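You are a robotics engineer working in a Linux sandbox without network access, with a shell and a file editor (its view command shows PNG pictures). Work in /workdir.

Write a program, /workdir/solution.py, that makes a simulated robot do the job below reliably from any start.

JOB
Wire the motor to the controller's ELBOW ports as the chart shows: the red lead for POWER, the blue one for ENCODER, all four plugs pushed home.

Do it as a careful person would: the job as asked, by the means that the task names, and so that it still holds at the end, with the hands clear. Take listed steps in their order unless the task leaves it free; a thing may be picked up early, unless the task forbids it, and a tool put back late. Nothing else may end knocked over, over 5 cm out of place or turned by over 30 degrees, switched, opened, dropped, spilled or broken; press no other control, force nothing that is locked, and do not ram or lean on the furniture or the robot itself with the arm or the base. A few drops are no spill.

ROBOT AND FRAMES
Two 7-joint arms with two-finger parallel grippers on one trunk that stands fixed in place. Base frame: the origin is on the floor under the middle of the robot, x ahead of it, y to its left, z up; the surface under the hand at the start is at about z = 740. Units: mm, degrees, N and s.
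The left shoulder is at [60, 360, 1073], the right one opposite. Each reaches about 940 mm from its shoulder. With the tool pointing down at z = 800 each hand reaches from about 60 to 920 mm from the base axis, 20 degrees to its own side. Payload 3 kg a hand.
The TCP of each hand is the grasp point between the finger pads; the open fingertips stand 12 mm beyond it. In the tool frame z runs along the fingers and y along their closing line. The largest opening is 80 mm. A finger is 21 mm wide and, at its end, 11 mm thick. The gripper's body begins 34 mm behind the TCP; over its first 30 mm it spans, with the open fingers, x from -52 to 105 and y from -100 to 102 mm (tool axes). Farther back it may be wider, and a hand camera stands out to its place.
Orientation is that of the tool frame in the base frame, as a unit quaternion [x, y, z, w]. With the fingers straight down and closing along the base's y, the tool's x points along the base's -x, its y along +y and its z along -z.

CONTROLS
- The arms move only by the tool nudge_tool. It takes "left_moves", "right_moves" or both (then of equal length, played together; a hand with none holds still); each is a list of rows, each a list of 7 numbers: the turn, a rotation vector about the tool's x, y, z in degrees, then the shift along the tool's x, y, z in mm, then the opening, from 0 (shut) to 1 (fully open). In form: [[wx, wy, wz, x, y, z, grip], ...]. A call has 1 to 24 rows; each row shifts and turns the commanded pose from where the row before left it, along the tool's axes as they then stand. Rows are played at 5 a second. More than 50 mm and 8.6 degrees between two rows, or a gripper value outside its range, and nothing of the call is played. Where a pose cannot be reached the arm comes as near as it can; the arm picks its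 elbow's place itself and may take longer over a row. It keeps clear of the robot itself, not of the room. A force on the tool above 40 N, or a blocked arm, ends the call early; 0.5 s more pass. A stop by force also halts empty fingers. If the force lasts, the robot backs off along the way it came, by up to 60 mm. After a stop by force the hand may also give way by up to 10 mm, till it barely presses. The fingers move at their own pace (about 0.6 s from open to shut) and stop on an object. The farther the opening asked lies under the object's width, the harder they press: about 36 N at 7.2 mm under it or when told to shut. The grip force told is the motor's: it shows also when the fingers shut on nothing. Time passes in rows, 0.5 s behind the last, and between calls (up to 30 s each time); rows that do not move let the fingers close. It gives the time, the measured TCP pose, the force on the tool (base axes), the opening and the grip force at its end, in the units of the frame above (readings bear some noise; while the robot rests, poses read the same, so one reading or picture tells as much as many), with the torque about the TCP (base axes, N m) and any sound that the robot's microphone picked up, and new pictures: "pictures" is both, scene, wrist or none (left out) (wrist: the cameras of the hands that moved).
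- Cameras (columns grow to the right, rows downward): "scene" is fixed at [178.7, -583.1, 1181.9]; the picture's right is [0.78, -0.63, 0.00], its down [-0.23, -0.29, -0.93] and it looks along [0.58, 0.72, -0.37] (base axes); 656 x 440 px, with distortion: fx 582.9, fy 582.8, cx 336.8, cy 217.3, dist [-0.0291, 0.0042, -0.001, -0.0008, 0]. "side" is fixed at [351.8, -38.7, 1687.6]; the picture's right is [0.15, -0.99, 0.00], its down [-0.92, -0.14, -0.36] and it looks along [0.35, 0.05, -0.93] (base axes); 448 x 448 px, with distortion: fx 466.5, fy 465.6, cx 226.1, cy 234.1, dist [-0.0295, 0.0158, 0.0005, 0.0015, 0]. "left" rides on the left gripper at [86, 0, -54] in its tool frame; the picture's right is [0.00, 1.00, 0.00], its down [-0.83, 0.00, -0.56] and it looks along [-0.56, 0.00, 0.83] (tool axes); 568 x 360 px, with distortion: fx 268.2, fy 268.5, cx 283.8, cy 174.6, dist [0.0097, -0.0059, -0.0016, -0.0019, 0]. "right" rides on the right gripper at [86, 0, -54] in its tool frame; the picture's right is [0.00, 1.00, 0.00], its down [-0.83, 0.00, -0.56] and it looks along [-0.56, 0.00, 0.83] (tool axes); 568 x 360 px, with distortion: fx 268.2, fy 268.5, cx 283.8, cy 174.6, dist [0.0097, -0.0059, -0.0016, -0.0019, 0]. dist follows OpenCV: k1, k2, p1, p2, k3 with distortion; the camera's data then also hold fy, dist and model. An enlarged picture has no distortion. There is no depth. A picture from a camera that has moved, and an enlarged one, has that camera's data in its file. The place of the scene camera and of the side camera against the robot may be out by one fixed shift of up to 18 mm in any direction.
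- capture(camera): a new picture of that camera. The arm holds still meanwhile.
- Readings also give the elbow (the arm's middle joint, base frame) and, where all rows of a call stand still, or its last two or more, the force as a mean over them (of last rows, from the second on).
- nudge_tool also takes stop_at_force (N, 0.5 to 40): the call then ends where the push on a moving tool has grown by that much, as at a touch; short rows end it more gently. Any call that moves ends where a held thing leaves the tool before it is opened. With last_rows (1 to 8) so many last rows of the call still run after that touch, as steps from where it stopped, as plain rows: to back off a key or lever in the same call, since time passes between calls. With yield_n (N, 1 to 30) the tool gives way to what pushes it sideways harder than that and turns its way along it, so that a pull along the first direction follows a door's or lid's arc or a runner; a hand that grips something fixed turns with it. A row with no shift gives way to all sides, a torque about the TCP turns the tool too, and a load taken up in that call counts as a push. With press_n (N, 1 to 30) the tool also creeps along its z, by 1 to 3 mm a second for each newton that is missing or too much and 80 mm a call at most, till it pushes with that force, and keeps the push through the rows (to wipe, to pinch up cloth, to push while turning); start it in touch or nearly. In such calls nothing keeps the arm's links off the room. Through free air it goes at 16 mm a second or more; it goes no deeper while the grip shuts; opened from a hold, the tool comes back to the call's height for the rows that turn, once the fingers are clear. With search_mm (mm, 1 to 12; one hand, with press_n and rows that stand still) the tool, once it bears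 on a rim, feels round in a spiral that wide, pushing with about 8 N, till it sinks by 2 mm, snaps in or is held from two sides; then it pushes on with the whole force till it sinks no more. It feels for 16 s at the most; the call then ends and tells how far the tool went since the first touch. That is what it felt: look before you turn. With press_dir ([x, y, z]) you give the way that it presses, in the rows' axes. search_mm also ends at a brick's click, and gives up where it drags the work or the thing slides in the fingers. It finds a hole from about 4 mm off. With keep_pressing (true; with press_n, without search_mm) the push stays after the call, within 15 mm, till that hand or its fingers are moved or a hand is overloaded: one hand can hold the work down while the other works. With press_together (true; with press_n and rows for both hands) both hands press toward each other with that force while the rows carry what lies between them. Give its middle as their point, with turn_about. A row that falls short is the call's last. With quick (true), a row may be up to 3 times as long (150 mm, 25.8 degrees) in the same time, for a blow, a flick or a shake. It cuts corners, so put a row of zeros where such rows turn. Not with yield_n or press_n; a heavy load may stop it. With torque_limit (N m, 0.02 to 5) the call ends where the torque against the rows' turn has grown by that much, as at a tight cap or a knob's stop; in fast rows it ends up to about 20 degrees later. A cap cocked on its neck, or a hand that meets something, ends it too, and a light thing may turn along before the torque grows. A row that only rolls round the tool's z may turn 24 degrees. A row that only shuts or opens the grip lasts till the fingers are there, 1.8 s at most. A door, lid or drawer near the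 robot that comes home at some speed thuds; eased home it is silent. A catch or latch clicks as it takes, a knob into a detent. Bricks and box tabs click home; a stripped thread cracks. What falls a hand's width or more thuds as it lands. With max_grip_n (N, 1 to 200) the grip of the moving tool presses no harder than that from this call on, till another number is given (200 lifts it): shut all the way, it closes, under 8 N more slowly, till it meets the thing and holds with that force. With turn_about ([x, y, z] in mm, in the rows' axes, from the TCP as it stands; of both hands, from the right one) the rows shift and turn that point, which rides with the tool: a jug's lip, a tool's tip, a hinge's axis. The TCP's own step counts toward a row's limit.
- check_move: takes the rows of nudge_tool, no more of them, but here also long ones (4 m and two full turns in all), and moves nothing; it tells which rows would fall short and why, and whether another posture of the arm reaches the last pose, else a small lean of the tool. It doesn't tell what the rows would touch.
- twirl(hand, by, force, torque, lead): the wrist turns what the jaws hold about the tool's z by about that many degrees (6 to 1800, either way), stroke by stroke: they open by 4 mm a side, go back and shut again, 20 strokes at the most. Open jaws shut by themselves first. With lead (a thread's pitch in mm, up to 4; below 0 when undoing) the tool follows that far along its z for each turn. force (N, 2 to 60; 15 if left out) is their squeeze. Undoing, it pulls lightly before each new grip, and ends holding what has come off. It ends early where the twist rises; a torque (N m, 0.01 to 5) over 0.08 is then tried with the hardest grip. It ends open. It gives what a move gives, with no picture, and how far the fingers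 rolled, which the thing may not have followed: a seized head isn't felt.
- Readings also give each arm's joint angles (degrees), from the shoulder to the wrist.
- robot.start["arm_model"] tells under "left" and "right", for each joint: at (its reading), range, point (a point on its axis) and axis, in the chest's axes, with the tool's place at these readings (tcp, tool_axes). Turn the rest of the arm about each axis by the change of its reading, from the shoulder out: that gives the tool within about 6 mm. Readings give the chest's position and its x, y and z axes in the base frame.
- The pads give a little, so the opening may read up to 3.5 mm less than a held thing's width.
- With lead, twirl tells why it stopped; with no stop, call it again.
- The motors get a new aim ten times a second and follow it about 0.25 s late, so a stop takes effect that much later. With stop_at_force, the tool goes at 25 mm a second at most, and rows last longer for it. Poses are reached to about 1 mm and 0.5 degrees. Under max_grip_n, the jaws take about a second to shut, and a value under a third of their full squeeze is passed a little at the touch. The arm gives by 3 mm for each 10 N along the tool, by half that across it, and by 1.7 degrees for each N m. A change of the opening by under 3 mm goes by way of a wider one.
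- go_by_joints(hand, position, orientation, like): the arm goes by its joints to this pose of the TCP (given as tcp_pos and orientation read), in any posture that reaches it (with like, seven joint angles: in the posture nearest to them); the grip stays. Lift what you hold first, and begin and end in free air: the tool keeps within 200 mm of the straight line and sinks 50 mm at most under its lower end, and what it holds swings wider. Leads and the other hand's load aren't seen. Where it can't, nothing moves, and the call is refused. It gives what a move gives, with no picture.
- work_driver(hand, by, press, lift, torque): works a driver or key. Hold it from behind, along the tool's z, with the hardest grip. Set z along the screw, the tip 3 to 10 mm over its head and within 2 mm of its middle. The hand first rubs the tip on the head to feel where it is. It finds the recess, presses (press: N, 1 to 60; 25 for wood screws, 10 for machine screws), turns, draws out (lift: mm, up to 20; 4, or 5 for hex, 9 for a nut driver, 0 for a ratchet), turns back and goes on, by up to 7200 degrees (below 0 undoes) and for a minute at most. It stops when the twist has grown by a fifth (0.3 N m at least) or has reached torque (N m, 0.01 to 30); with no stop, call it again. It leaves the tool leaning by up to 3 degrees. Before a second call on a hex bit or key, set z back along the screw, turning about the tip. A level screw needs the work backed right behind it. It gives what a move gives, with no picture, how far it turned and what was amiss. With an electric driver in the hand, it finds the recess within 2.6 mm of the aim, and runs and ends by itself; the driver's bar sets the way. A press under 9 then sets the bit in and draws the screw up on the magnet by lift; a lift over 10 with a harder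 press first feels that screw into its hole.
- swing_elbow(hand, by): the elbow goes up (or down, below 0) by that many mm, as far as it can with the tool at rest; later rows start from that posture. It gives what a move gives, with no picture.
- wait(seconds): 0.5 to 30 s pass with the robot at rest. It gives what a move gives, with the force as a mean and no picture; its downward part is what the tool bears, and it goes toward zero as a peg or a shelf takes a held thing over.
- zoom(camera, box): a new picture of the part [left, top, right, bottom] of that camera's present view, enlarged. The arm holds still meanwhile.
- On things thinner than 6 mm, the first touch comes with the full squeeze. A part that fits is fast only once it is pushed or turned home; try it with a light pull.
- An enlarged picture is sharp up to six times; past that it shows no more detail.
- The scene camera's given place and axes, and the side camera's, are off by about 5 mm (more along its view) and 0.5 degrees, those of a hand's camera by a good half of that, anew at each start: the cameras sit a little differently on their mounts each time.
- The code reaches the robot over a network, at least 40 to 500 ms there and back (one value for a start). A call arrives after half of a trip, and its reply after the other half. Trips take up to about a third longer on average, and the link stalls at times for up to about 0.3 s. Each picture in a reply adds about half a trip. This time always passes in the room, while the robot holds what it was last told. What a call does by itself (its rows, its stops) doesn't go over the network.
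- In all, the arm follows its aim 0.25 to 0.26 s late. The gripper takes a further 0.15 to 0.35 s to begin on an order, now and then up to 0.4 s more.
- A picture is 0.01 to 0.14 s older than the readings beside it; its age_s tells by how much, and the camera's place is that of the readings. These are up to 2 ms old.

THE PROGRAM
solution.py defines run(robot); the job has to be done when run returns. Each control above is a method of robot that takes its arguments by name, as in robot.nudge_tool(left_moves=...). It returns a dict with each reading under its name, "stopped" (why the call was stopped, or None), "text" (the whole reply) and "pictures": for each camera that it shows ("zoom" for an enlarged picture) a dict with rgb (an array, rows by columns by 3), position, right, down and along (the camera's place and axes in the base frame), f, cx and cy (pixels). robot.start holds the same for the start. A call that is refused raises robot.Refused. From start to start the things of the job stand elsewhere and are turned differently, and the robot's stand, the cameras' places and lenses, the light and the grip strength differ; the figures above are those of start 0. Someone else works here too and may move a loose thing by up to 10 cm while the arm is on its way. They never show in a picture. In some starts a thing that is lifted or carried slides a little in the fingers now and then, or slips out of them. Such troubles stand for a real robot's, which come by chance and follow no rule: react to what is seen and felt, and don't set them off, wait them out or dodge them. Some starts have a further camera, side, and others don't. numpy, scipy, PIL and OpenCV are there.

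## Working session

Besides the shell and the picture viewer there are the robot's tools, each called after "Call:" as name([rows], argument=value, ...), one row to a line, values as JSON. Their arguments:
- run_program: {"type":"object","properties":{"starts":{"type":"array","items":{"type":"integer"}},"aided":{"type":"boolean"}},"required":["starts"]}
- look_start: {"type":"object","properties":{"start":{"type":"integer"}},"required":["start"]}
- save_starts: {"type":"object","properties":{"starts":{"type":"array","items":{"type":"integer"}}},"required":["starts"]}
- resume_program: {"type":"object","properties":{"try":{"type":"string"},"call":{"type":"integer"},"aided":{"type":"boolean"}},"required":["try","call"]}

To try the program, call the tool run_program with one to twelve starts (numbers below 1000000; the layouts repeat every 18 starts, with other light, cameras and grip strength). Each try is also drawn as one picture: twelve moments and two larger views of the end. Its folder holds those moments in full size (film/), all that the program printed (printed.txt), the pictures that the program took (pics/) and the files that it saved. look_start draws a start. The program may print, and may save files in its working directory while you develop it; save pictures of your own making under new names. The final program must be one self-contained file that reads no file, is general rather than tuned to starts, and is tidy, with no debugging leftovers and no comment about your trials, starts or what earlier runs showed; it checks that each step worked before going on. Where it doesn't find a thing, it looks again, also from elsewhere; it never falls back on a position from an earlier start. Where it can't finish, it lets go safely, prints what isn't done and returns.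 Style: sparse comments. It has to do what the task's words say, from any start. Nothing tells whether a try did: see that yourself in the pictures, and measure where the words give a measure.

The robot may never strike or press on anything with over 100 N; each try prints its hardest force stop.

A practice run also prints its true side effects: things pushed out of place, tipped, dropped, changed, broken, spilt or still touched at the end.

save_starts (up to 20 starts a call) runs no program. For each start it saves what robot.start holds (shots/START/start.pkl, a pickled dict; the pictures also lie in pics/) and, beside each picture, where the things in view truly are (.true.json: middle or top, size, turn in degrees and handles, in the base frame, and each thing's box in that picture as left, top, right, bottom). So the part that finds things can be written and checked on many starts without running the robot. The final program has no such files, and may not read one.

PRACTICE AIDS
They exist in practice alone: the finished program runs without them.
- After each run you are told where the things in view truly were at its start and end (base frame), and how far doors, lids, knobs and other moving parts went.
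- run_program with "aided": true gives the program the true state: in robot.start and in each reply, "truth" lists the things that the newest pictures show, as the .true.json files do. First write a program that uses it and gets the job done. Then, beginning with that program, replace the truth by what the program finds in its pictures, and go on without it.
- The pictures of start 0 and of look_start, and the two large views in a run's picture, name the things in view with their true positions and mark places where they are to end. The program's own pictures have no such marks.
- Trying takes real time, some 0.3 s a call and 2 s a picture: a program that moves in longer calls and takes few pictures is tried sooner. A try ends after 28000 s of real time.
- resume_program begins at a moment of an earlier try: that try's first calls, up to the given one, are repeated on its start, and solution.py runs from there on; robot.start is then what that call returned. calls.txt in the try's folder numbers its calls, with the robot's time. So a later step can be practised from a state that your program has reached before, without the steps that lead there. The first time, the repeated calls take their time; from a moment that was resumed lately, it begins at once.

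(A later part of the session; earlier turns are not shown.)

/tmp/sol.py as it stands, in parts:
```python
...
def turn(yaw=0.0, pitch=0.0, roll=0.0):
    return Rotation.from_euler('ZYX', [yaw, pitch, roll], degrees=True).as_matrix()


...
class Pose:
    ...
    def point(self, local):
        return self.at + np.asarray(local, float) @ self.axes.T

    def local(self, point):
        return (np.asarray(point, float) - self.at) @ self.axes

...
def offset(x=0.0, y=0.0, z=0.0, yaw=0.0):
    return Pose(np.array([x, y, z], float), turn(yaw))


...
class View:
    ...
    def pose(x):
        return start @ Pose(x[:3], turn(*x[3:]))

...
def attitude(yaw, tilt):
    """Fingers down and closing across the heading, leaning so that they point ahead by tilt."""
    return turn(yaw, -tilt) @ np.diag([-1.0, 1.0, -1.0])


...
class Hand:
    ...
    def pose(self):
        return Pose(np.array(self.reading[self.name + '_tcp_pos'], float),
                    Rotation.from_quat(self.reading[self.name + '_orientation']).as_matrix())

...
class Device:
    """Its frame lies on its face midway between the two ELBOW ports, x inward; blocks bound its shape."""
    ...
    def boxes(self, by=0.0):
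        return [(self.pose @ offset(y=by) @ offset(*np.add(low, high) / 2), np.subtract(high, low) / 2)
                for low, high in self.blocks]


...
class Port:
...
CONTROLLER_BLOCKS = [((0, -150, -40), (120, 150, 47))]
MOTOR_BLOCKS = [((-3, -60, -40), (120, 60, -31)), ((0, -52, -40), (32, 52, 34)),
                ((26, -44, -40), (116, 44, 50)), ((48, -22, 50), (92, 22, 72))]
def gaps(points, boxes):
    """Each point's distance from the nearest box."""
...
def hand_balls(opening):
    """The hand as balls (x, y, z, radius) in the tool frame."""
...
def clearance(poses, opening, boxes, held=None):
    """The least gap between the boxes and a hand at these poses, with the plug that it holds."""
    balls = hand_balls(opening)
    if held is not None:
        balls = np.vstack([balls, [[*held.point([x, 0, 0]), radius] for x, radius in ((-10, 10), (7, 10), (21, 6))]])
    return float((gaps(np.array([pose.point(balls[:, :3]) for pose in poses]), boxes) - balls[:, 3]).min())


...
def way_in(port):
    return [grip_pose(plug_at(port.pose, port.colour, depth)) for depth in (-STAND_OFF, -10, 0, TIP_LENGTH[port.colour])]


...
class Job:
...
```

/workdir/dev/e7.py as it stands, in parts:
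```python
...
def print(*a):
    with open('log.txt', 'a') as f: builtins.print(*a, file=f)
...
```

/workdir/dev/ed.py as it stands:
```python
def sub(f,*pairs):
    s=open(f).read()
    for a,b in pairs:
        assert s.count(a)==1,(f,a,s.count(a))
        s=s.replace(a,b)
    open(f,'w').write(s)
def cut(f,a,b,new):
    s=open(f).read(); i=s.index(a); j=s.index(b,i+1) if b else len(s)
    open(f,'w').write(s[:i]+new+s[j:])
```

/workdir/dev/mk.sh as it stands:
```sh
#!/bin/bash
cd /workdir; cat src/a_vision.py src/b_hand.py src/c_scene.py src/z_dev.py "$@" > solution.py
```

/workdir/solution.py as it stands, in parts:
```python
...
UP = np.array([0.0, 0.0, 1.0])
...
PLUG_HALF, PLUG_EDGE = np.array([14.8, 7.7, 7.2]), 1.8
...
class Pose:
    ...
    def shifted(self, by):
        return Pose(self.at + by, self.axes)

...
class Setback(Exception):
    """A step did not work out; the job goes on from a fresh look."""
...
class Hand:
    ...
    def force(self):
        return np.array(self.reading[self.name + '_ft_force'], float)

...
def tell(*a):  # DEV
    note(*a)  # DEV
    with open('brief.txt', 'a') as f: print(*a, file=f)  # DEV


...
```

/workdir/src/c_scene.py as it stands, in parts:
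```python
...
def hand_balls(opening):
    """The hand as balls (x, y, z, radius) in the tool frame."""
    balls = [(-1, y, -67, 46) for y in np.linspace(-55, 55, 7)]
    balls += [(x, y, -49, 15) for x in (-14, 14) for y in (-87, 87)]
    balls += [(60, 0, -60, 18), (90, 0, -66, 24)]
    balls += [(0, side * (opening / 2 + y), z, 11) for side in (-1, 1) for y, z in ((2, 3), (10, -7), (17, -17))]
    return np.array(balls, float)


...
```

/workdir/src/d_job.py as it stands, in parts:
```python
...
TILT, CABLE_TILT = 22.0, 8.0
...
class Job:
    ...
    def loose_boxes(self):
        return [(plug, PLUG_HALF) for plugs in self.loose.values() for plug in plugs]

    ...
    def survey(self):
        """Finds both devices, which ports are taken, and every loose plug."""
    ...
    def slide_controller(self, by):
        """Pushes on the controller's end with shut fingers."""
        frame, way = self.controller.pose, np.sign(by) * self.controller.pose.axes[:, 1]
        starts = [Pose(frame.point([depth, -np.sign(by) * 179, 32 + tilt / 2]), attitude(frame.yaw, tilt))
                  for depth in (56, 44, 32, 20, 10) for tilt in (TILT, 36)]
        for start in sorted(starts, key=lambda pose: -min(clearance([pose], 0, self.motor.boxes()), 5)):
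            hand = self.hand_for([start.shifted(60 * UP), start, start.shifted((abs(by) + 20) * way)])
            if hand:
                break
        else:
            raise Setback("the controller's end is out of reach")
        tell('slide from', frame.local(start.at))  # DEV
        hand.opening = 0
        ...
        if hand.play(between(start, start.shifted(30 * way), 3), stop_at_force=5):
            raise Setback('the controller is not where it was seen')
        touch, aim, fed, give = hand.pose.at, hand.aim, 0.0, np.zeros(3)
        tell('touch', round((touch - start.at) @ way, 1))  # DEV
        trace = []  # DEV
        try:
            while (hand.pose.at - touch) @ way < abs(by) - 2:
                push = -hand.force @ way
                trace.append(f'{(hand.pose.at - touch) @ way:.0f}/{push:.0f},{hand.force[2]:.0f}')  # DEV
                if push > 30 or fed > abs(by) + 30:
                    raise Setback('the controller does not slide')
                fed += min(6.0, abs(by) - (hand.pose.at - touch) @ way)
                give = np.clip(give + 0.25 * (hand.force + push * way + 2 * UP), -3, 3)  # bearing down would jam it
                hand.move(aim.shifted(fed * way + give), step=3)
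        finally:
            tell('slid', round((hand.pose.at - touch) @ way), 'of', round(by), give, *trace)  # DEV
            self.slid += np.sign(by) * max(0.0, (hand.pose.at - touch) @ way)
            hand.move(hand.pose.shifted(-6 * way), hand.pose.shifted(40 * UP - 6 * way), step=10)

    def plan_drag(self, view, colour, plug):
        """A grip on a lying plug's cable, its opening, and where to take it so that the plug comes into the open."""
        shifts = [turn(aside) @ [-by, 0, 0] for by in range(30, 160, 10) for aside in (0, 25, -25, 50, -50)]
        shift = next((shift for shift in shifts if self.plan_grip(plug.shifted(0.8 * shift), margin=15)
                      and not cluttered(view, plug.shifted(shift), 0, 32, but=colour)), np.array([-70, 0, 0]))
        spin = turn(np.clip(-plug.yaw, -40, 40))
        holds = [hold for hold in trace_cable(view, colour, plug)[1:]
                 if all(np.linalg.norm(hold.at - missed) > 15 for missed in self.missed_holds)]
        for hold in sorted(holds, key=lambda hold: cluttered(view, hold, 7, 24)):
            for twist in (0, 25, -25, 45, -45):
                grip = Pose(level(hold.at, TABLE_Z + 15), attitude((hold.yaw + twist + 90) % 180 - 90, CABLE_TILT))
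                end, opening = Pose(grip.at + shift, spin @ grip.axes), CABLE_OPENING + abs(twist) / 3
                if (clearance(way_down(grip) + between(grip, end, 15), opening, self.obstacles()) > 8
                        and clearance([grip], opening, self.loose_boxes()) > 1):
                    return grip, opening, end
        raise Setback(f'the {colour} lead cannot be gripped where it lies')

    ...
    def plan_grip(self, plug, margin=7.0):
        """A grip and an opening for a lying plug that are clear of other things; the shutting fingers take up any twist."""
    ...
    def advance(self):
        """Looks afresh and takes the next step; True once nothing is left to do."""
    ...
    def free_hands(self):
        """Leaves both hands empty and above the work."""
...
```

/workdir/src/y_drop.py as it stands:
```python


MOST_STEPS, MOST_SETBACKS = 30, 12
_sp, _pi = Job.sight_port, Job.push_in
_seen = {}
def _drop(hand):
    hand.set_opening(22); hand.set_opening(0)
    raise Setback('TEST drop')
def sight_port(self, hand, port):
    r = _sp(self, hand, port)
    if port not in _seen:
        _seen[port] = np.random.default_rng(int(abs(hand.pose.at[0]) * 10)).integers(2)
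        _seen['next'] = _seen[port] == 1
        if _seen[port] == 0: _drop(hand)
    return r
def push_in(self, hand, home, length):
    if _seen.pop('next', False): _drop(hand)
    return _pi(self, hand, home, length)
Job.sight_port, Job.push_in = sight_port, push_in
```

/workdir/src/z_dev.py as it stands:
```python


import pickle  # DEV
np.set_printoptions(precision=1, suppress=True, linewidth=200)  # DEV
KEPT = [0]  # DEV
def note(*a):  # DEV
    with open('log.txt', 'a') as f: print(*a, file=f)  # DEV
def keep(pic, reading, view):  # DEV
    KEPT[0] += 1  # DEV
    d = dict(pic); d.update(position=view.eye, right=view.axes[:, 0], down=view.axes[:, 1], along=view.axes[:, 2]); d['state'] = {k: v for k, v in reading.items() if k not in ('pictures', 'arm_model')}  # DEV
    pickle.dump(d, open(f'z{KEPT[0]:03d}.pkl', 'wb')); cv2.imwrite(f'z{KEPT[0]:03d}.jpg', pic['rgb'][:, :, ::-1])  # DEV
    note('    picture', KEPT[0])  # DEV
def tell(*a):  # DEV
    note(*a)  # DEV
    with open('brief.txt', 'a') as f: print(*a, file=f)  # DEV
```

```bash
cd /workdir && grep -B45 "in row 9" runs/021_start6/log.txt | grep "^controller\|^motor" | tail -2; grep -A45 "in row 9" runs/021_start6/brief.txt | cut -c1-120 | head -12; cp solution.py /tmp/sol.py; cat > /tmp/t.py <<'EOF'
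import sys,re; sys.path.insert(0,'/tmp')
from sol import *
L=open('runs/021_start6/log.txt').read().split('\n'); i=[k for k,l in enumerate(L) if 'in row 9' in l][0]
devs=[]
for name,bl,back in (('controller',CONTROLLER_BLOCKS,60),('motor',MOTOR_BLOCKS,60)):
    l=[l for l in L[:i] if l.startswith(name)][-1]; m=re.match(r'\w+ \[(.*?)\] (\S+)',l)
    devs.append(Device(name,1,bl,Pose(np.array(m.group(1).split(),float),turn(float(m.group(2))))@offset(-60)))
p=Pose(np.array([744.1,150.8,784]),attitude(-30,22))
for d in devs:
    b=hand_balls(32); g=gaps(p.point(b[:,:3]),d.boxes())-b[:,3]
    k=g.argmin(); print(d.name,g.min(),b[k],d.pose.local(p.point(b[k,:3])))
    for q in ([-52,-100,-34],[-52,100,-34],[-52,100,-64],[-30,100,-40],[-30,-100,-40],[-30,100,-100],[-30,-100,-100]): print('  ',q,d.pose.local(p.point(q)))
EOF
./py /tmp/t.py
```

```text
controller [862.  203.9 780. ] -12.7 False False
motor [ 823.8 -105.6  780. ] -23.1 False False
SETBACK the left hand was stopped: stopped in row 9 (left hand): the force on the tool changed by as much as was asked; 
controller [861.7 204.1 780. ] -12.7 False False
motor [ 824.2 -105.7  780. ] -22.9 False False
  red [ 567.5 -127.5  747.2] -16
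  red [684.3 275.8 747.2] -16
  blue [649.5 -18.1 747.2] -16
  blue [750.6 148.8 747.2] -29
room 15.1
CONNECT the controller's ENCODER port None
DRAW blue [750.6 148.4 747.2] [716.4 169.  755. ] -27 22.0 [-30.   0.   0.]
  cable [717.3 169.  754.7] 3.0 [ 0.1 -0.6  0.3]
controller [861.4 204.  780. ] -12.8 False False
controller 7.726142181949442 [ -1.  55. -67.  46.] [-50.1 -18.   66.5]
   [-52, -100, -34] [ -39.2 -183.7   55. ]
   [-52, 100, -34] [20.3  7.2 55. ]
   [-52, 100, -64] [ 9.5 10.5 82.8]
   [-30, 100, -40] [-1.4 13.9 52.3]
   [-30, -100, -40] [ -60.8 -177.    52.3]
   [-30, 100, -100] [-22.8  20.6 108. ]
   [-30, -100, -100] [ -82.3 -170.3  108. ]
motor 132.36550648988168 [-14. -87. -49.  15.] [-129.7  118.8   54.7]
   [-52, -100, -34] [-90.7 101.   55. ]
   [-52, 100, -34] [-66.7 299.6  55. ]
   [-52, 100, -64] [-77.8 300.9  82.8]
   [-30, 100, -40] [-89.2 302.3  52.3]
   [-30, -100, -40] [-113.2  103.8   52.3]
   [-30, 100, -100] [-111.5  305.   108. ]
   [-30, -100, -100] [-135.5  106.5  108. ]
```

```bash
cd /workdir && cat > dev/troom.py <<'EOF'
import sys,re,glob; sys.path.insert(0,'/tmp')
import sol
from sol import *
old=sol.hand_balls
def boxy(o): return np.vstack([old(o),[(x,y,-38,4) for x in (-27,27) for y in (-98,-75,75,98)]])
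seen=set()
for d in sorted(glob.glob('runs/018_*')+glob.glob('runs/02[01]_*')):
    lay=int(d.split('start')[1])%18
    j=Job.__new__(Job); j.controller=Device('controller',148.,CONTROLLER_BLOCKS); j.motor=Device('motor',-50.,MOTOR_BLOCKS); j.devices=[j.controller,j.motor]
    j.ports=[Port(dv,c) for c in ('blue','red') for dv in j.devices]
    out=[]
    for l in open(d+'/brief.txt'):
        m=re.match(r'(controller|motor) \[(.*?)\] (\S+)',l)
        if m: getattr(j,m.group(1)).pose=Pose(np.array(m.group(2).split(),float),turn(float(m.group(3))))@offset(-60)
        m=re.match(r"CONNECT the (\w+)'s (\w+) port (left|right)",l)
        if m:
            p=[p for p in j.ports if p.device.name==m.group(1) and (p.colour=='red')==(m.group(2)=='POWER')][0]
            other=j.motor if p.device is j.controller else j.controller
            r=[]
            for f in (old,boxy):
                sol.hand_balls=f; r+= [clearance(way_in(p),32,other.boxes()),clearance(way_in(p),32,p.device.boxes())]
            if min(r[0],r[2])<16 and (lay,str(p)) not in seen: seen.add((lay,str(p))); print(lay,p,np.round(r,1))
EOF
cd /workdir; ./py dev/troom.py | sort -n
```

```text
0 the motor's ENCODER port [12.9 11.8 12.9 11.8]
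1 the motor's ENCODER port [13.9 11.8  7.2 11.8]
3 the motor's ENCODER port [14.  11.8 11.9 11.8]
5 the motor's ENCODER port [15.6 11.8 15.6 11.8]
6 the motor's ENCODER port [14.4 11.8 14.4 11.8]
7 the motor's ENCODER port [12.4 11.8 10.8 11.8]
8 the motor's ENCODER port [14.8 11.8 14.7 11.8]
10 the motor's ENCODER port [14.9 11.8 10.3 11.8]
12 the motor's ENCODER port [ 8.8 11.8  4.  11.8]
13 the motor's ENCODER port [14.1 11.8 12.2 11.8]
14 the motor's ENCODER port [14.6 11.8 11.4 11.8]
16 the motor's ENCODER port [13.3 11.8 12.8 11.8]
```

```bash
cd /workdir && cat > /tmp/e.py <<'EOF'
import sys; sys.path.insert(0,'dev')
from ed import sub, cut
sub('src/c_scene.py',("""    balls += [(60, 0, -60, 18)""","""    balls += [(x, y, -38, 4) for x in (-27, 27) for y in (-98, -75, 75, 98)]
    balls += [(60, 0, -60, 18)"""))
sub('src/d_job.py',("clearance([grip], opening, self.loose_boxes()) > 1):","clearance([grip], opening, self.loose_boxes() + [(plug, PLUG_HALF)]) > 1):"))
EOF
python3 /tmp/e.py && dev/mk.sh src/d_job.py src/y_drop.py && python3 -m py_compile solution.py && echo ok
```

```text
ok
```

Call:
run_program(starts=[12,13,3,9,6,1,17,48])

```text
start 12: the program ran to its end; ended at 719 s after 608 calls; force stops 0; side effects: none; picture: runs/022_start12/film.png
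truly, at the start (base frame, mm): red lead middle [674.0, 20.0, 745.0]; red plug middle [728.0, 237.0, 747.0], turned -89.0 degrees; red plug middle [732.0, -183.0, 747.0], turned -89.0 degrees; blue lead middle [559.0, 65.0, 743.0]; blue plug middle [655.0, 153.0, 747.0], turned -102.0 degrees; blue plug middle [611.0, -53.0, 747.0], turned -102.0 degrees; black arm controller middle [849.0, 158.0, 783.0], turned -86.0 degrees
truly, at the end (base frame, mm): red lead middle [728.0, 38.0, 757.0]; red plug middle [776.0, 226.0, 780.0], turned -86.0 degrees; red plug middle [784.0, -130.0, 780.0], turned -94.0 degrees; blue lead middle [702.0, -1.0, 763.0]; blue plug middle [785.0, 78.0, 780.0], turned -88.0 degrees; blue plug middle [789.0, -80.0, 780.0], turned -93.0 degrees
All four plugs are home.
[TEST drop] [the fingers find no room beside the plug] [TEST drop] [TEST drop] [TEST drop] 711

start 13: the program ran to its end; ended at 714 s after 549 calls; force stops 0; side effects: none; picture: runs/022_start13/film.png
truly, at the start (base frame, mm): red lead middle [592.0, -101.0, 743.0]; red plug middle [703.0, 108.0, 747.0], turned -90.0 degrees; red plug middle [703.0, -312.0, 747.0], turned -90.0 degrees; blue lead middle [614.0, -44.0, 743.0]; blue plug middle [705.0, 48.0, 747.0], turned -99.0 degrees; blue plug middle [672.0, -160.0, 747.0], turned -99.0 degrees; elbow motor middle [873.0, -185.0, 796.0], turned -88.0 degrees; black arm controller middle [833.0, 78.0, 783.0], turned -84.0 degrees
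truly, at the end (base frame, mm): red lead middle [654.0, -38.0, 753.0]; red plug middle [756.0, 142.0, 779.0], turned -84.0 degrees; red plug middle [799.0, -211.0, 780.0], turned -89.0 degrees; blue lead middle [701.0, -90.0, 764.0]; blue plug middle [772.0, -5.0, 780.0], turned -86.0 degrees; blue plug middle [800.0, -161.0, 780.0], turned -89.0 degrees
All four plugs are home.
[TEST drop] [TEST drop] [TEST drop] [TEST drop] 705

start 3: the program ran to its end; ended at 841 s after 582 calls; force stops 0; side effects: none; picture: runs/022_start3/film.png
truly, at the start (base frame, mm): red lead middle [564.0, -2.0, 743.0]; red plug middle [660.0, 215.0, 747.0], turned -86.0 degrees; red plug middle [690.0, -204.0, 747.0], turned -86.0 degrees; blue lead middle [620.0, -50.0, 743.0]; blue plug middle [657.0, 74.0, 747.0], turned -71.0 degrees; blue plug middle [726.0, -124.0, 747.0], turned -71.0 degrees; black arm controller middle [805.0, 143.0, 783.0], turned -89.0 degrees
truly, at the end (base frame, mm): red lead middle [636.0, 88.0, 754.0]; red plug middle [730.0, 224.0, 780.0], turned -90.0 degrees; red plug middle [801.0, -98.0, 780.0], turned -111.0 degrees; blue lead middle [696.0, 0.0, 760.0]; blue plug middle [731.0, 77.0, 780.0], turned -92.0 degrees; blue plug middle [820.0, -52.0, 780.0], turned -110.0 degrees
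All four plugs are home.
[TEST drop] [TEST drop] [TEST drop] [TEST drop] 832

start 9: the program ran to its end; ended at 777 s after 583 calls; force stops 0; side effects: none; picture: runs/022_start9/film.png
truly, at the start (base frame, mm): red lead middle [586.0, 38.0, 743.0]; red plug middle [717.0, 236.0, 747.0], turned -95.0 degrees; red plug middle [679.0, -182.0, 747.0], turned -95.0 degrees; blue lead middle [605.0, 103.0, 743.0]; blue plug middle [712.0, 173.0, 747.0], turned -113.0 degrees; blue plug middle [636.0, -23.0, 747.0], turned -111.0 degrees; elbow motor middle [851.0, -182.0, 796.0], turned -103.0 degrees
truly, at the end (base frame, mm): red lead middle [641.0, 5.0, 754.0]; red plug middle [760.0, 148.0, 780.0], turned -95.0 degrees; red plug middle [773.0, -189.0, 780.0], turned -103.0 degrees; blue lead middle [682.0, -67.0, 761.0]; blue plug middle [749.0, 0.0, 780.0], turned -96.0 degrees; blue plug middle [786.0, -141.0, 780.0], turned -103.0 degrees
All four plugs are home.
[TEST drop] [TEST drop] [TEST drop] [TEST drop] 769

start 6: the program ran to its end; ended at 716 s after 594 calls; force stops 0; side effects: none; picture: runs/022_start6/film.png
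truly, at the start (base frame, mm): red lead middle [519.0, 106.0, 735.0]; red plug middle [684.0, 276.0, 747.0], turned -106.0 degrees; red plug middle [566.0, -127.0, 748.0], turned -106.0 degrees; blue lead middle [600.0, 104.0, 743.0]; blue plug middle [698.0, 188.0, 747.0], turned -103.0 degrees; blue plug middle [649.0, -16.0, 747.0], turned -103.0 degrees; elbow motor middle [823.0, -105.0, 796.0], turned -113.0 degrees; black arm controller middle [852.0, 155.0, 783.0], turned -102.0 degrees
truly, at the end (base frame, mm): red lead middle [652.0, 118.0, 753.0]; red plug middle [798.0, 248.0, 780.0], turned -102.0 degrees; red plug middle [744.0, -98.0, 779.0], turned -113.0 degrees; blue lead middle [683.0, 43.0, 763.0]; blue plug middle [768.0, 104.0, 780.0], turned -103.0 degrees; blue plug middle [765.0, -53.0, 780.0], turned -112.0 degrees
All four plugs are home.
[TEST drop] [TEST drop] [TEST drop] [TEST drop] 708

start 1: the program ran to its end; ended at 583 s after 487 calls; force stops 0; side effects: none; picture: runs/022_start1/film.png
truly, at the start (base frame, mm): red lead middle [585.0, -48.0, 743.0]; red plug middle [647.0, 182.0, 747.0], turned -77.0 degrees; red plug middle [740.0, -228.0, 747.0], turned -77.0 degrees; blue lead middle [593.0, -7.0, 743.0]; blue plug middle [642.0, 113.0, 747.0], turned -77.0 degrees; blue plug middle [690.0, -91.0, 747.0], turned -77.0 degrees; elbow motor middle [845.0, -111.0, 796.0], turned -89.0 degrees; black arm controller middle [833.0, 160.0, 783.0], turned -89.0 degrees
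truly, at the end (base frame, mm): red lead middle [640.0, 47.0, 754.0]; red plug middle [758.0, 231.0, 780.0], turned -88.0 degrees; red plug middle [770.0, -138.0, 780.0], turned -89.0 degrees; blue lead middle [684.0, -4.0, 766.0]; blue plug middle [764.0, 84.0, 780.0], turned -89.0 degrees; blue plug middle [771.0, -87.0, 780.0], turned -89.0 degrees
All four plugs are home.
[TEST drop] [TEST drop] [TEST drop] [TEST drop] 575

start 17: the program ran to its end; ended at 837 s after 567 calls; force stops 0; side effects: none; picture: runs/022_start17/film.png
truly, at the start (base frame, mm): red lead middle [634.0, -94.0, 743.0]; red plug middle [701.0, 137.0, 747.0], turned -74.0 degrees; red plug middle [814.0, -267.0, 747.0], turned -74.0 degrees; blue lead middle [605.0, -51.0, 743.0]; blue plug middle [693.0, 42.0, 747.0], turned -98.0 degrees; blue plug middle [665.0, -166.0, 747.0], turned -98.0 degrees; black arm controller middle [846.0, 123.0, 783.0], turned -86.0 degrees
truly, at the end (base frame, mm): red lead middle [618.0, 17.0, 755.0]; red plug middle [766.0, 190.0, 780.0], turned -85.0 degrees; red plug middle [750.0, -165.0, 780.0], turned -88.0 degrees; blue lead middle [680.0, -35.0, 765.0]; blue plug middle [780.0, 43.0, 780.0], turned -86.0 degrees; blue plug middle [750.0, -115.0, 780.0], turned -87.0 degrees
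All four plugs are home.
[TEST drop] [TEST drop] [TEST drop] [TEST drop] 828

start 48: the program ran to its end; ended at 828 s after 588 calls; force stops 1, the hardest at 40 N; side effects: none; picture: runs/022_start48/film.png
truly, at the start (base frame, mm): red lead middle [674.0, 20.0, 745.0]; red plug middle [728.0, 237.0, 747.0], turned -89.0 degrees; red plug middle [732.0, -183.0, 747.0], turned -89.0 degrees; blue lead middle [559.0, 65.0, 743.0]; blue plug middle [655.0, 153.0, 747.0], turned -102.0 degrees; blue plug middle [611.0, -53.0, 747.0], turned -102.0 degrees; black arm controller middle [849.0, 158.0, 783.0], turned -86.0 degrees
truly, at the end (base frame, mm): red lead middle [726.0, 42.0, 757.0]; red plug middle [775.0, 230.0, 780.0], turned -87.0 degrees; red plug middle [784.0, -130.0, 780.0], turned -94.0 degrees; blue lead middle [701.0, 3.0, 763.0]; blue plug middle [782.0, 83.0, 780.0], turned -89.0 degrees; blue plug middle [789.0, -80.0, 780.0], turned -93.0 degrees
All four plugs are home.
[the right hand was stopped: stopped in row 1 (right hand): the force on the tool passed its limit at 40 N (the readings are from after the stop); the commanded pose is now the measured one] [TEST drop] [the fingers find no room beside the plug] [TEST drop] [TEST drop] [TEST drop] 818
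```

```bash
cd /workdir && grep -B10 -A4 "passed its limit" runs/022_start48/log.txt | cut -c1-190 | head -22; for d in runs/022_*; do echo $d; grep "slide from\|^slid" $d/brief.txt | cut -c1-200; done
```

```text
    95.8 right [843.   9. 830.] [  1.8 -22.7   0.3] [-0.1 -0.5 -0.5] 0.0 stopped in row 5 (right hand): the force on the tool changed by as much as was asked; the commanded pose now lies on 
touch 7.2
    97.1 right [844.4  -7.7 830.7] [ 0.5 -5.9 -0.4] [ -2.3 -10.8   2.5] 0.0 
    98.5 right [843.2  -1.8 831.8] [  1.7 -11.7  -1.4] [ -1.5 -19.6   1.3] 0.0 
    99.8 right [842.2   4.2 832.6] [ 1.4 -9.5 -2.5] [  2.1 -16.5  -0.8] 0.0 
    101.5 right [842.   10.2 832.9] [-0.8  0.6  0.1] [ 1.5 -0.9 -0.9] 0.0 
    102.7 right [842.2  13.5 833.2] [-1.1 -2.5 -0.2] [-1.5 -6.8  0.9] 0.0 
    103.8 right [841.5  16.6 833.3] [-0.4 -5.5 -0.2] [ -2.9 -13.3   1.8] 0.0 
    105.0 right [840.3  19.5 833.3] [ 0.8 -8.3 -0.2] [ -2.5 -16.7   2.4] 0.0 
    105.9 right [839.4  22.4 833.3] [  1.7 -11.1  -0.2] [  1.7 -21.4   3.1] 0.0 
    107.1 right [839.3  25.2 833.3] [  2.2 -15.8  -0.1] [ 1.5 -4.3  0.4] 2.8 stopped in row 1 (right hand): the force on the tool passed its limit at 40 N (the readings are from after the st
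slid 23 of 28 [-2.9 -0.2  3. ] 0/0,-0 0/11,2 0/19,1 8/17,-1 25/1,-1 25/7,1 25/13,2 25/17,2 25/21,3
    109.0 right [841.9   3.4 873.2] [-0.4  3.3 -0.5] [-0.1  0.   0.5] 0.0 
SETBACK the right hand was stopped: stopped in row 1 (right hand): the force on the tool passed its limit at 40 N (the readings are from after the stop); the commanded pose is now the measur
    109.9 right [841.9   3.4 875. ] [-0.5  3.3 -0.1] [0.  0.  0.1] 0.0 
    113.7 right [ 530. -160.  930.] [-0.6  1.9 -2.5] [ 0.   0.1 -0.3] 80.0 
    117.0 left [530. 160. 930.] [ 1.4  0.9 -1.9] [ 0.4 -0.5  0.1] 80.1 
    picture 29
runs/022_start1
runs/022_start12
slide from [  44. -179.   50.]
slid 35 of 30 [-2.8 -0.2  2.9] 0/1,-1 0/12,2 0/18,1 9/14,-1 13/18,-2 18/20,-0
slide from [ 56. 179.  43.]
slid 27 of -27 [-0.8 -0.   2.5] 0/0,-0 0/11,1 0/18,1 4/19,-2 13/17,-1 18/17,-1
runs/022_start13
slide from [  56. -179.   50.]
slid 27 of 28 [-2.9 -0.3  3. ] 0/1,-1 0/8,1 0/19,2 12/10,1 12/20,2 18/17,1 24/17,-2
slide from [  56. -179.   43.]
slid 11 of 12 [-0.6 -0.1  0.4] 0/1,-1 0/13,0 3/11,-4 8/17,-1
slide from [ 56. 179.  43.]
slid 30 of -30 [-1.  -0.1  2.1] 0/2,0 0/8,1 0/17,-0 10/13,-2 18/11,-2 18/19,-2 26/16,-1
runs/022_start17
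runs/022_start3
slide from [  56. -179.   43.]
slid 94 of 92 [-3.  -0.1 -1.6] 0/1,-0 0/13,-3 2/18,-3 8/16,-2 14/17,-4 21/15,-1 26/16,-2 32/18,-3 38/17,-3 45/15,-2 50/16,-1 57/16,-3 63/15,-2 69/15,-3 74/18,-3 81/15,-3 86/18,-3
slide from [ 56. 179.  43.]
slid 87 of -86 [-2.7  0.2  1.5] 0/1,0 0/12,-0 2/17,-1 9/16,-3 13/17,-2 20/15,-3 25/17,0 32/17,0 38/19,-2 44/15,-2 49/18,-2 58/12,-2 61/16,-1 68/17,-3 73/17,-2 82/13,-3 82/18,-2
runs/022_start48
slide from [  44. -179.   50.]
slid 23 of 28 [-2.9 -0.2  3. ] 0/0,-0 0/11,2 0/19,1 8/17,-1 25/1,-1 25/7,1 25/13,2 25/17,2 25/21,3
slide from [  56. -179.   50.]
slid 9 of 10 [0.5 0.  0.5] 0/1,0 -0/13,-2 3/15,-2 8/16,-3
slide from [ 56. 179.  43.]
slid 26 of -25 [-1.5 -0.   2. ] 0/1,1 0/11,-1 0/18,0 3/19,0 14/14,-4 19/18,-1
runs/022_start6
slide from [  56. -179.   43.]
slid 48 of 50 [-0.2  0.  -1.2] 0/1,1 0/11,-2 1/18,-3 7/16,-1 13/17,-2 19/18,-4 25/16,-3 33/15,-3 37/17,-3 43/16,-4
slide from [ 56. 179.  43.]
slid 44 of -40 [-1.4  0.3  0.4] 0/1,0 -0/8,-0 2/17,-2 10/12,-2 13/17,-3 18/13,-3 25/17,-2 30/19,-2 36/19,-3
runs/022_start9
slide from [  20. -179.   43.]
slid 66 of 68 [-3.   0.1  3. ] 0/1,-1 0/10,-1 0/20,3 7/17,-0 13/19,-1 19/18,-1 27/15,-3 32/17,-1 37/18,-0 43/18,-1 50/17,-2 56/19,0 61/21,3
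slide from [ 56. 179.  43.]
slid 58 of -58 [-1.4  0.2  0.7] 0/1,1 0/11,-2 0/18,-1 7/18,-1 14/17,-2 18/19,-1 26/14,-2 32/16,-3 37/18,-1 43/16,-3 50/17,-3 56/16,-3
```

```bash
cd /workdir && for d in 022_start48 022_start12 022_start13 021_start13 022_start9; do grep "^controller\|^slid\|touch" runs/$d/brief.txt | cut -c1-60 | sed -n 2,10p; echo; done; grep -n "^ *10[0-9]\|^ *9[0-9]" runs/022_start48/calls.txt | head -5; head -c 600 runs/022_start48/calls.txt; grep -n "107\.1\|105\.9" runs/022_start48/calls.txt | cut -c1-300
```

```text
controller [849.2 158.7 780. ] 3.7 False False
slide from [  44. -179.   50.]
touch 7.2
slid 23 of 28 [-2.9 -0.2  3. ] 0/0,-0 0/11,2 0/19,1 8/17,-1 
controller [848.6 175.9 780. ] 2.6 False False
slide from [  56. -179.   50.]
touch 7.3
slid 9 of 10 [0.5 0.  0.5] 0/1,0 -0/13,-2 3/15,-2 8/16,-3
controller [847.1 184.9 780. ] 1.8 False False

controller [849.4 156.9 780. ] 3.7 False False
slide from [  44. -179.   50.]
touch 9.4
slid 35 of 30 [-2.8 -0.2  2.9] 0/1,-1 0/12,2 0/18,1 9/14,-1 
controller [848.7 180.5 780. ] 2.0 False False
controller [849.3 180.6 780. ] 2.0 False False
controller [849.4 180.5 780. ] 2.1 False False
controller [849.2 180.6 780. ] 2.1 False False
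controller [851.5 180.  780. ] 2.9 False True

controller [832.1  79.  780. ] 5.8 False False
slide from [  56. -179.   50.]
touch 7.2
slid 27 of 28 [-2.9 -0.3  3. ] 0/1,-1 0/8,1 0/19,2 12/10,1 1
controller [830.9  95.2 780. ] 5.5 False False
slide from [  56. -179.   43.]
touch 7.2
slid 11 of 12 [-0.6 -0.1  0.4] 0/1,-1 0/13,0 3/11,-4 8/17,-1
controller [830.1 106.2 780. ] 5.0 False False

controller [832.3  79.1 780. ] 5.8 False False
slide from [  56. -179.   50.]
touch 6.9
slid 12.9 of 26.0 [ -7.3 -20.2   6.9]
controller [830.3  99.3 780. ] 5.3 False False
controller [831.1  99.  780. ] 5.3 False False
controller [831.4  99.  780. ] 5.7 False True
controller [831.4  98.9 780. ] 5.6 False True
controller [832.3  98.6 780. ] 5.6 False True

controller [824.4  65.3 780. ] -0.3 False False
slide from [  20. -179.   43.]
touch 8.4
slid 66 of 68 [-3.   0.1  3. ] 0/1,-1 0/10,-1 0/20,3 7/17,-0
controller [830.5 125.8 780. ] -6.3 False False
controller [830.7 125.3 780. ] -6.5 False False
controller [830.7 125.5 780. ] -6.4 False False
controller [833.1 125.  780. ] -5.6 False True
controller [832.7 125.2 780. ] -5.5 False True

90:90 113.7 s nudge_tool
91:91 117.0 s nudge_tool
92:92 117.3 s capture
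93:93 117.7 s capture
94:94 118.1 s zoom
1 2.1 s nudge_tool
2 4.5 s nudge_tool
3 4.7 s capture
4 5.1 s capture
5 5.6 s zoom
6 6.0 s zoom
7 6.5 s zoom
8 6.9 s zoom
9 7.8 s zoom
10 8.8 s zoom
11 10.3 s zoom
12 11.5 s zoom
13 15.3 s nudge_tool
14 15.5 s check_move
15 17.1 s nudge_tool
16 17.4 s zoom
17 17.8 s check_move
18 19.8 s nudge_tool
19 20.7 s nudge_tool
20 21.0 s zoom
21 21.4 s check_move
22 23.8 s nudge_tool
23 25.5 s nudge_tool
24 25.8 s zoom
25 26.2 s check_move
26 28.4 s nudge_tool
27 30.1 s nudge_tool
28 30.4 s zoom
29 30.8 s check_move
30 33.1 s nudge_tool
31 34.9 s nudge_tool
32 35.1 s zoom
33 35.6 s check_move
34 37.9 s 86:86 105.9 s nudge_tool
87:87 107.1 s nudge_tool
```

```bash
cd /workdir && cat > /tmp/e.py <<'EOF'
import sys; sys.path.insert(0,'dev')
from ed import sub, cut
sub('src/d_job.py',
("32 + tilt / 2]), attitude(frame.yaw, tilt))\n                  for depth in (56, 44, 32, 20, 10) for tilt in (TILT, 36)]",
 "height]), attitude(frame.yaw, tilt))\n                  for depth in (56, 44, 32, 20, 10) for tilt, height in ((TILT, 40), (30, 43), (36, 45))]"),
("+ 2 * UP), -3, 3)","+ 2 * UP), -3, [3, 3, 1.5])"),
("/{push:.0f},{hand.force[2]:.0f}')","/{push:.0f},{hand.force[2]:.0f},z{hand.pose.at[2]-780:.0f},r{math.degrees(hand.pose.axes[2,1]):.1f}')"))
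EOF
python3 /tmp/e.py; cat > src/y_slide.py <<'EOF'


def run(robot):
    job = Job(robot)
    try:
        job.advance(); job.advance(); job.free_hands(); job.survey()
        if job.slid:
            job.slide_controller(-job.slid); job.free_hands(); job.survey()
    except Setback as s:
        print(s)
EOF
dev/mk.sh src/d_job.py src/y_slide.py; python3 -m py_compile solution.py && echo ok
```

```text
ok
```

Call:
run_program(starts=[48,13,14,16,8,10])

```text
start 48: the program ran to its end; ended at 157 s after 123 calls; force stops 0; side effects: none; picture: runs/023_start48/film.png
truly, at the start (base frame, mm): red lead middle [674.0, 20.0, 745.0]; red plug middle [728.0, 237.0, 747.0], turned -89.0 degrees; red plug middle [732.0, -183.0, 747.0], turned -89.0 degrees; blue lead middle [559.0, 65.0, 743.0]; blue plug middle [655.0, 153.0, 747.0], turned -102.0 degrees; blue plug middle [611.0, -53.0, 747.0], turned -102.0 degrees; black arm controller middle [849.0, 158.0, 783.0], turned -86.0 degrees
truly, at the end (base frame, mm): red lead middle [674.0, 20.0, 745.0]; red plug middle [728.0, 237.0, 747.0], turned -89.0 degrees; red plug middle [732.0, -183.0, 747.0], turned -89.0 degrees; blue lead middle [559.0, 65.0, 743.0]; blue plug middle [655.0, 153.0, 747.0], turned -102.0 degrees; blue plug middle [611.0, -53.0, 747.0], turned -102.0 degrees; black arm controller middle [849.0, 157.0, 783.0], turned -87.0 degrees; elbow motor middle [861.0, -110.0, 796.0], turned -94.0 degrees

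start 13: the program ran to its end; ended at 140 s after 128 calls; force stops 0; side effects: none; picture: runs/023_start13/film.png
truly, at the start (base frame, mm): red lead middle [592.0, -101.0, 743.0]; red plug middle [703.0, 108.0, 747.0], turned -90.0 degrees; red plug middle [703.0, -312.0, 747.0], turned -90.0 degrees; blue lead middle [614.0, -44.0, 743.0]; blue plug middle [705.0, 48.0, 747.0], turned -99.0 degrees; blue plug middle [672.0, -160.0, 747.0], turned -99.0 degrees; elbow motor middle [873.0, -185.0, 796.0], turned -88.0 degrees; black arm controller middle [833.0, 78.0, 783.0], turned -84.0 degrees
truly, at the end (base frame, mm): red lead middle [592.0, -101.0, 743.0]; red plug middle [703.0, 108.0, 747.0], turned -90.0 degrees; red plug middle [703.0, -312.0, 747.0], turned -90.0 degrees; blue lead middle [614.0, -44.0, 743.0]; blue plug middle [705.0, 48.0, 747.0], turned -99.0 degrees; blue plug middle [672.0, -160.0, 747.0], turned -99.0 degrees; black arm controller middle [832.0, 78.0, 783.0], turned -84.0 degrees; elbow motor middle [873.0, -185.0, 796.0], turned -88.0 degrees

start 14: the program ran to its end; ended at 164 s after 140 calls; force stops 0; side effects: none; picture: runs/023_start14/film.png
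truly, at the start (base frame, mm): red lead middle [530.0, 44.0, 740.0]; red plug middle [687.0, 222.0, 747.0], turned -104.0 degrees; red plug middle [588.0, -186.0, 747.0], turned -104.0 degrees; blue lead middle [640.0, 38.0, 743.0]; blue plug middle [719.0, 140.0, 747.0], turned -93.0 degrees; blue plug middle [710.0, -70.0, 747.0], turned -92.0 degrees; elbow motor middle [870.0, -188.0, 796.0], turned -86.0 degrees; black arm controller middle [835.0, 49.0, 783.0], turned -90.0 degrees
truly, at the end (base frame, mm): red lead middle [530.0, 44.0, 740.0]; red plug middle [687.0, 222.0, 747.0], turned -104.0 degrees; red plug middle [588.0, -186.0, 747.0], turned -104.0 degrees; blue lead middle [640.0, 38.0, 743.0]; blue plug middle [719.0, 140.0, 747.0], turned -93.0 degrees; blue plug middle [710.0, -70.0, 747.0], turned -92.0 degrees; black arm controller middle [836.0, 44.0, 783.0], turned -93.0 degrees; elbow motor middle [870.0, -188.0, 796.0], turned -86.0 degrees

start 16: the program ran to its end; ended at 137 s after 134 calls; force stops 0; side effects: none; picture: runs/023_start16/film.png
truly, at the start (base frame, mm): red lead middle [540.0, -20.0, 743.0]; red plug middle [657.0, 187.0, 747.0], turned -91.0 degrees; red plug middle [646.0, -233.0, 747.0], turned -91.0 degrees; blue lead middle [604.0, -69.0, 743.0]; blue plug middle [654.0, 50.0, 747.0], turned -77.0 degrees; blue plug middle [701.0, -155.0, 747.0], turned -77.0 degrees; elbow motor middle [856.0, -188.0, 796.0], turned -110.0 degrees; black arm controller middle [836.0, 100.0, 783.0], turned -80.0 degrees
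truly, at the end (base frame, mm): red lead middle [540.0, -20.0, 743.0]; red plug middle [657.0, 187.0, 747.0], turned -91.0 degrees; red plug middle [646.0, -233.0, 747.0], turned -91.0 degrees; blue lead middle [604.0, -69.0, 743.0]; blue plug middle [654.0, 50.0, 747.0], turned -77.0 degrees; blue plug middle [701.0, -155.0, 747.0], turned -77.0 degrees; black arm controller middle [837.0, 99.0, 783.0], turned -82.0 degrees; elbow motor middle [856.0, -188.0, 796.0], turned -110.0 degrees

start 8: the program ran to its end; ended at 185 s after 145 calls; force stops 0; side effects: none; picture: runs/023_start8/film.png
truly, at the start (base frame, mm): red lead middle [541.0, 42.0, 742.0]; red plug middle [697.0, 222.0, 747.0], turned -103.0 degrees; red plug middle [603.0, -188.0, 747.0], turned -103.0 degrees; blue lead middle [600.0, 45.0, 743.0]; blue plug middle [678.0, 148.0, 747.0], turned -91.0 degrees; blue plug middle [673.0, -62.0, 747.0], turned -91.0 degrees; elbow motor middle [849.0, -170.0, 796.0], turned -114.0 degrees; black arm controller middle [854.0, 91.0, 783.0], turned -112.0 degrees
truly, at the end (base frame, mm): red lead middle [541.0, 42.0, 742.0]; red plug middle [697.0, 222.0, 747.0], turned -103.0 degrees; red plug middle [603.0, -188.0, 747.0], turned -103.0 degrees; blue lead middle [600.0, 45.0, 743.0]; blue plug middle [678.0, 148.0, 747.0], turned -91.0 degrees; blue plug middle [673.0, -62.0, 747.0], turned -91.0 degrees; elbow motor middle [849.0, -170.0, 796.0], turned -114.0 degrees; black arm controller middle [854.0, 92.0, 783.0], turned -111.0 degrees

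start 10: the program ran to its end; ended at 133 s after 135 calls; force stops 0; side effects: none; picture: runs/023_start10/film.png
truly, at the start (base frame, mm): red lead middle [555.0, -107.0, 743.0]; red plug middle [690.0, 89.0, 747.0], turned -96.0 degrees; red plug middle [643.0, -329.0, 747.0], turned -96.0 degrees; blue lead middle [642.0, -236.0, 743.0]; blue plug middle [644.0, -107.0, 747.0], turned -55.0 degrees; blue plug middle [764.0, -279.0, 747.0], turned -55.0 degrees; black arm controller middle [844.0, 16.0, 783.0], turned -103.0 degrees
truly, at the end (base frame, mm): red lead middle [555.0, -107.0, 743.0]; red plug middle [690.0, 89.0, 747.0], turned -96.0 degrees; red plug middle [643.0, -329.0, 747.0], turned -96.0 degrees; blue lead middle [642.0, -236.0, 743.0]; blue plug middle [644.0, -107.0, 747.0], turned -55.0 degrees; blue plug middle [764.0, -279.0, 747.0], turned -55.0 degrees; black arm controller middle [844.0, 17.0, 783.0], turned -103.0 degrees; elbow motor middle [872.0, -238.0, 796.0], turned -88.0 degrees
```

```bash
cd /workdir && for d in runs/023_*; do echo $d; grep "^controller\|^slid\|room" $d/brief.txt | cut -c1-230 | tail -n +2; done
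```

```text
runs/023_start10
controller [844.7  14.1 780. ] -13.2 False False
room -3.3
slide from [  56. -179.   40.]
slid 26 of 26 [-3.   0.8  1.5] 0/1,-0,z39,r0.1 0/15,3,z39,r-0.0 3/17,0,z39,r-0.1 9/19,1,z39,r-0.1 14/17,-1,z38,r-0.1 19/17,0,z38,r-0.1
controller [850.6  39.1 780. ] -13.9 False False
slide from [ 56. 179.  40.]
slid 25 of -26 [-1.2  0.3  1.2] 0/1,-0,z40,r0.1 0/10,0,z40,r0.2 0/18,-1,z40,r0.3 6/19,-2,z40,r0.3 11/18,-2,z39,r0.3 19/17,-2,z40,r0.2
controller [843.8  14.9 780. ] -13.1 False False
runs/023_start13
controller [832.4  78.6 780. ] 5.7 False False
room 0.2
slide from [  56. -179.   45.]
slid 26 of 28 [-3.  -0.4  1.5] 0/0,-1,z46,r0.0 0/11,1,z46,r-0.0 0/19,1,z46,r-0.2 11/13,-1,z45,r-0.1 14/19,4,z45,r-0.2 19/17,0,z46,r-0.2
controller [829.5 104.7 780. ] 4.6 False False
slide from [ 56. 179.  40.]
slid 26 of -26 [-2.5 -0.2  1.5] 0/1,-1,z39,r-0.1 0/10,1,z39,r0.0 0/20,0,z39,r0.1 6/19,0,z39,r0.0 13/17,-2,z39,r0.2 18/18,-1,z38,r0.1
controller [832.3  78.4 780. ] 5.4 False False
runs/023_start14
controller [834.8  48.2 780. ] 0.2 False False
room -11.3
slide from [  10. -179.   40.]
slid 49 of 48 [-3.  -0.   1.5] 0/1,0,z39,r-0.1 0/11,-1,z39,r-0.2 0/20,1,z39,r-0.2 8/18,1,z39,r-0.2 14/18,-2,z39,r-0.1 23/13,-1,z39,r-0.2 26/17,-0,z39,r-0.1 32/17,0,z39,r-0.0 38/18,0,z39,r-0.2 44/17,-2,z38,r-0.1
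controller [840.4  93.2 780. ] -4.1 False False
slide from [ 56. 179.  40.]
slid 51 of -49 [-0.9  0.1  0.8] 0/1,0,z41,r-0.2 0/10,0,z41,r-0.1 0/19,0,z41,r-0.0 10/13,-1,z41,r-0.0 13/15,-6,z41,r-0.0 19/17,-1,z40,r0.0 26/16,-2,z40,r0.0 31/17,-2,z40,r0.0 38/16,-2,z40,r-0.1 46/12,-4,z40,r0.0 46/15,-2,z40,r-0.1 
controller [835.9  43.7 780. ] -3.0 False False
runs/023_start16
controller [835.8 100.5 780. ] 10.3 False False
room -9.7
slide from [  32. -179.   45.]
slid 45 of 44 [-3.  -1.3  1.5] 0/1,0,z46,r-0.1 0/10,-0,z46,r-0.3 0/19,0,z46,r-0.4 7/17,-1,z46,r-0.4 13/19,-0,z46,r-0.3 18/19,-0,z45,r-0.4 24/16,-0,z45,r-0.3 31/15,-2,z44,r-0.4 36/17,-3,z45,r-0.4 42/17,-1,z45,r-0.4
controller [831.5 142.6 780. ] 6.9 False False
slide from [ 56. 179.  40.]
slid 44 of -45 [-0.6 -0.1  1.1] 0/0,0,z41,r-0.0 0/9,0,z40,r0.0 0/18,1,z40,r0.1 8/16,-1,z40,r0.1 13/17,-3,z40,r0.1 21/15,-4,z39,r0.1 24/18,-2,z40,r0.2 32/18,-2,z39,r0.1 39/16,-2,z39,r0.1
controller [836.2  99.9 780. ] 7.6 False False
runs/023_start48
controller [849.2 158.7 780. ] 3.8 False False
room 4.1
slide from [  32. -179.   43.]
slid 26 of 28 [-2.3 -0.2  1.5] 0/-1,-0,z44,r0.2 0/8,1,z43,r0.1 1/19,3,z43,r-0.1 6/22,2,z43,r-0.1 14/18,-0,z41,r0.0 21/19,0,z41,r-0.1
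controller [848.2 183.4 780. ] 1.9 False False
slide from [ 56. 179.  40.]
slid 26 of -26 [-2.2 -0.1  1.4] 0/0,0,z41,r0.2 0/10,0,z41,r-0.1 0/17,-0,z41,r-0.0 6/18,-1,z41,r-0.0 12/17,-2,z41,r0.1 22/13,-1,z41,r0.1 24/16,-2,z40,r-0.1
controller [848.  157.7 780. ] 2.8 False False
runs/023_start8
controller [853.7  90.7 780. ] -21.9 False False
room -20.0
slide from [  56. -179.   40.]
slid 54 of 54 [-2.9  1.2  1.5] 0/-0,0,z39,r0.1 0/15,3,z39,r-0.1 3/25,10,z38,r-0.3 10/15,-2,z38,r-0.3 14/19,-0,z38,r-0.3 21/17,-3,z38,r-0.3 29/13,-0,z38,r-0.2 33/18,-2,z37,r-0.3 39/18,-2,z37,r-0.4 45/19,1,z37,r-0.3 52/17,-2,z38,r-0
controller [874.4 140.4 780. ] -22.9 False False
slide from [ 56. 179.  43.]
slid 54 of -54 [-2.2  0.9 -0.6] 0/0,-0,z44,r0.1 -0/12,-2,z45,r0.3 2/16,-0,z44,r0.6 8/17,-2,z44,r0.4 14/16,-4,z44,r0.5 20/17,-3,z44,r0.3 26/17,-2,z44,r0.4 32/15,-3,z44,r0.4 39/15,-3,z44,r0.3 44/16,-3,z43,r0.4 50/17,-2,z43,r0.4
controller [853.3  91.3 780. ] -20.8 False False
```

```bash
cd /workdir && cat > /tmp/e.py <<'EOF'
import sys; sys.path.insert(0,'dev')
from ed import sub, cut
sub('src/d_job.py',("+ 2 * UP), -3, [3, 3, 1.5])","+ 2 * UP), -3, 3)"),
("/{push:.0f},{hand.force[2]:.0f},z{hand.pose.at[2]-780:.0f},r{math.degrees(hand.pose.axes[2,1]):.1f}')","/{push:.0f},{hand.force[2]:.0f}')"))
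EOF
python3 /tmp/e.py; cat > src/y_stale.py <<'EOF'


MOST_STEPS, MOST_SETBACKS = 30, 12
_cn, _cal = Job.connect, Job.calibrate
_seen = {}
def connect(self, hand, plug, port):
    if port not in _seen:
        _seen[port] = 1
        rng = np.random.default_rng(int(abs(plug.at[0]) * 10))
        d = turn(rng.uniform(0, 360)) @ [rng.uniform(30, 100), 0, 0]
        if len(_seen) == 1 and d[0] < 30:
            plug = plug.shifted(d); tell('STALE plug', d)
            if not self.plan_grip(plug): raise Setback('TEST')
        elif port.device is self.controller:
            d[0] = np.clip(d[0], -60, 60)
            port.device.pose = port.device.pose.shifted(d); tell('STALE device', d)
            if not self.plan_grip(plug): raise Setback('TEST')
    return _cn(self, hand, plug, port)
Job.connect = connect
EOF
dev/mk.sh src/d_job.py src/y_stale.py; python3 -m py_compile solution.py && echo ok
```

```text
ok
```

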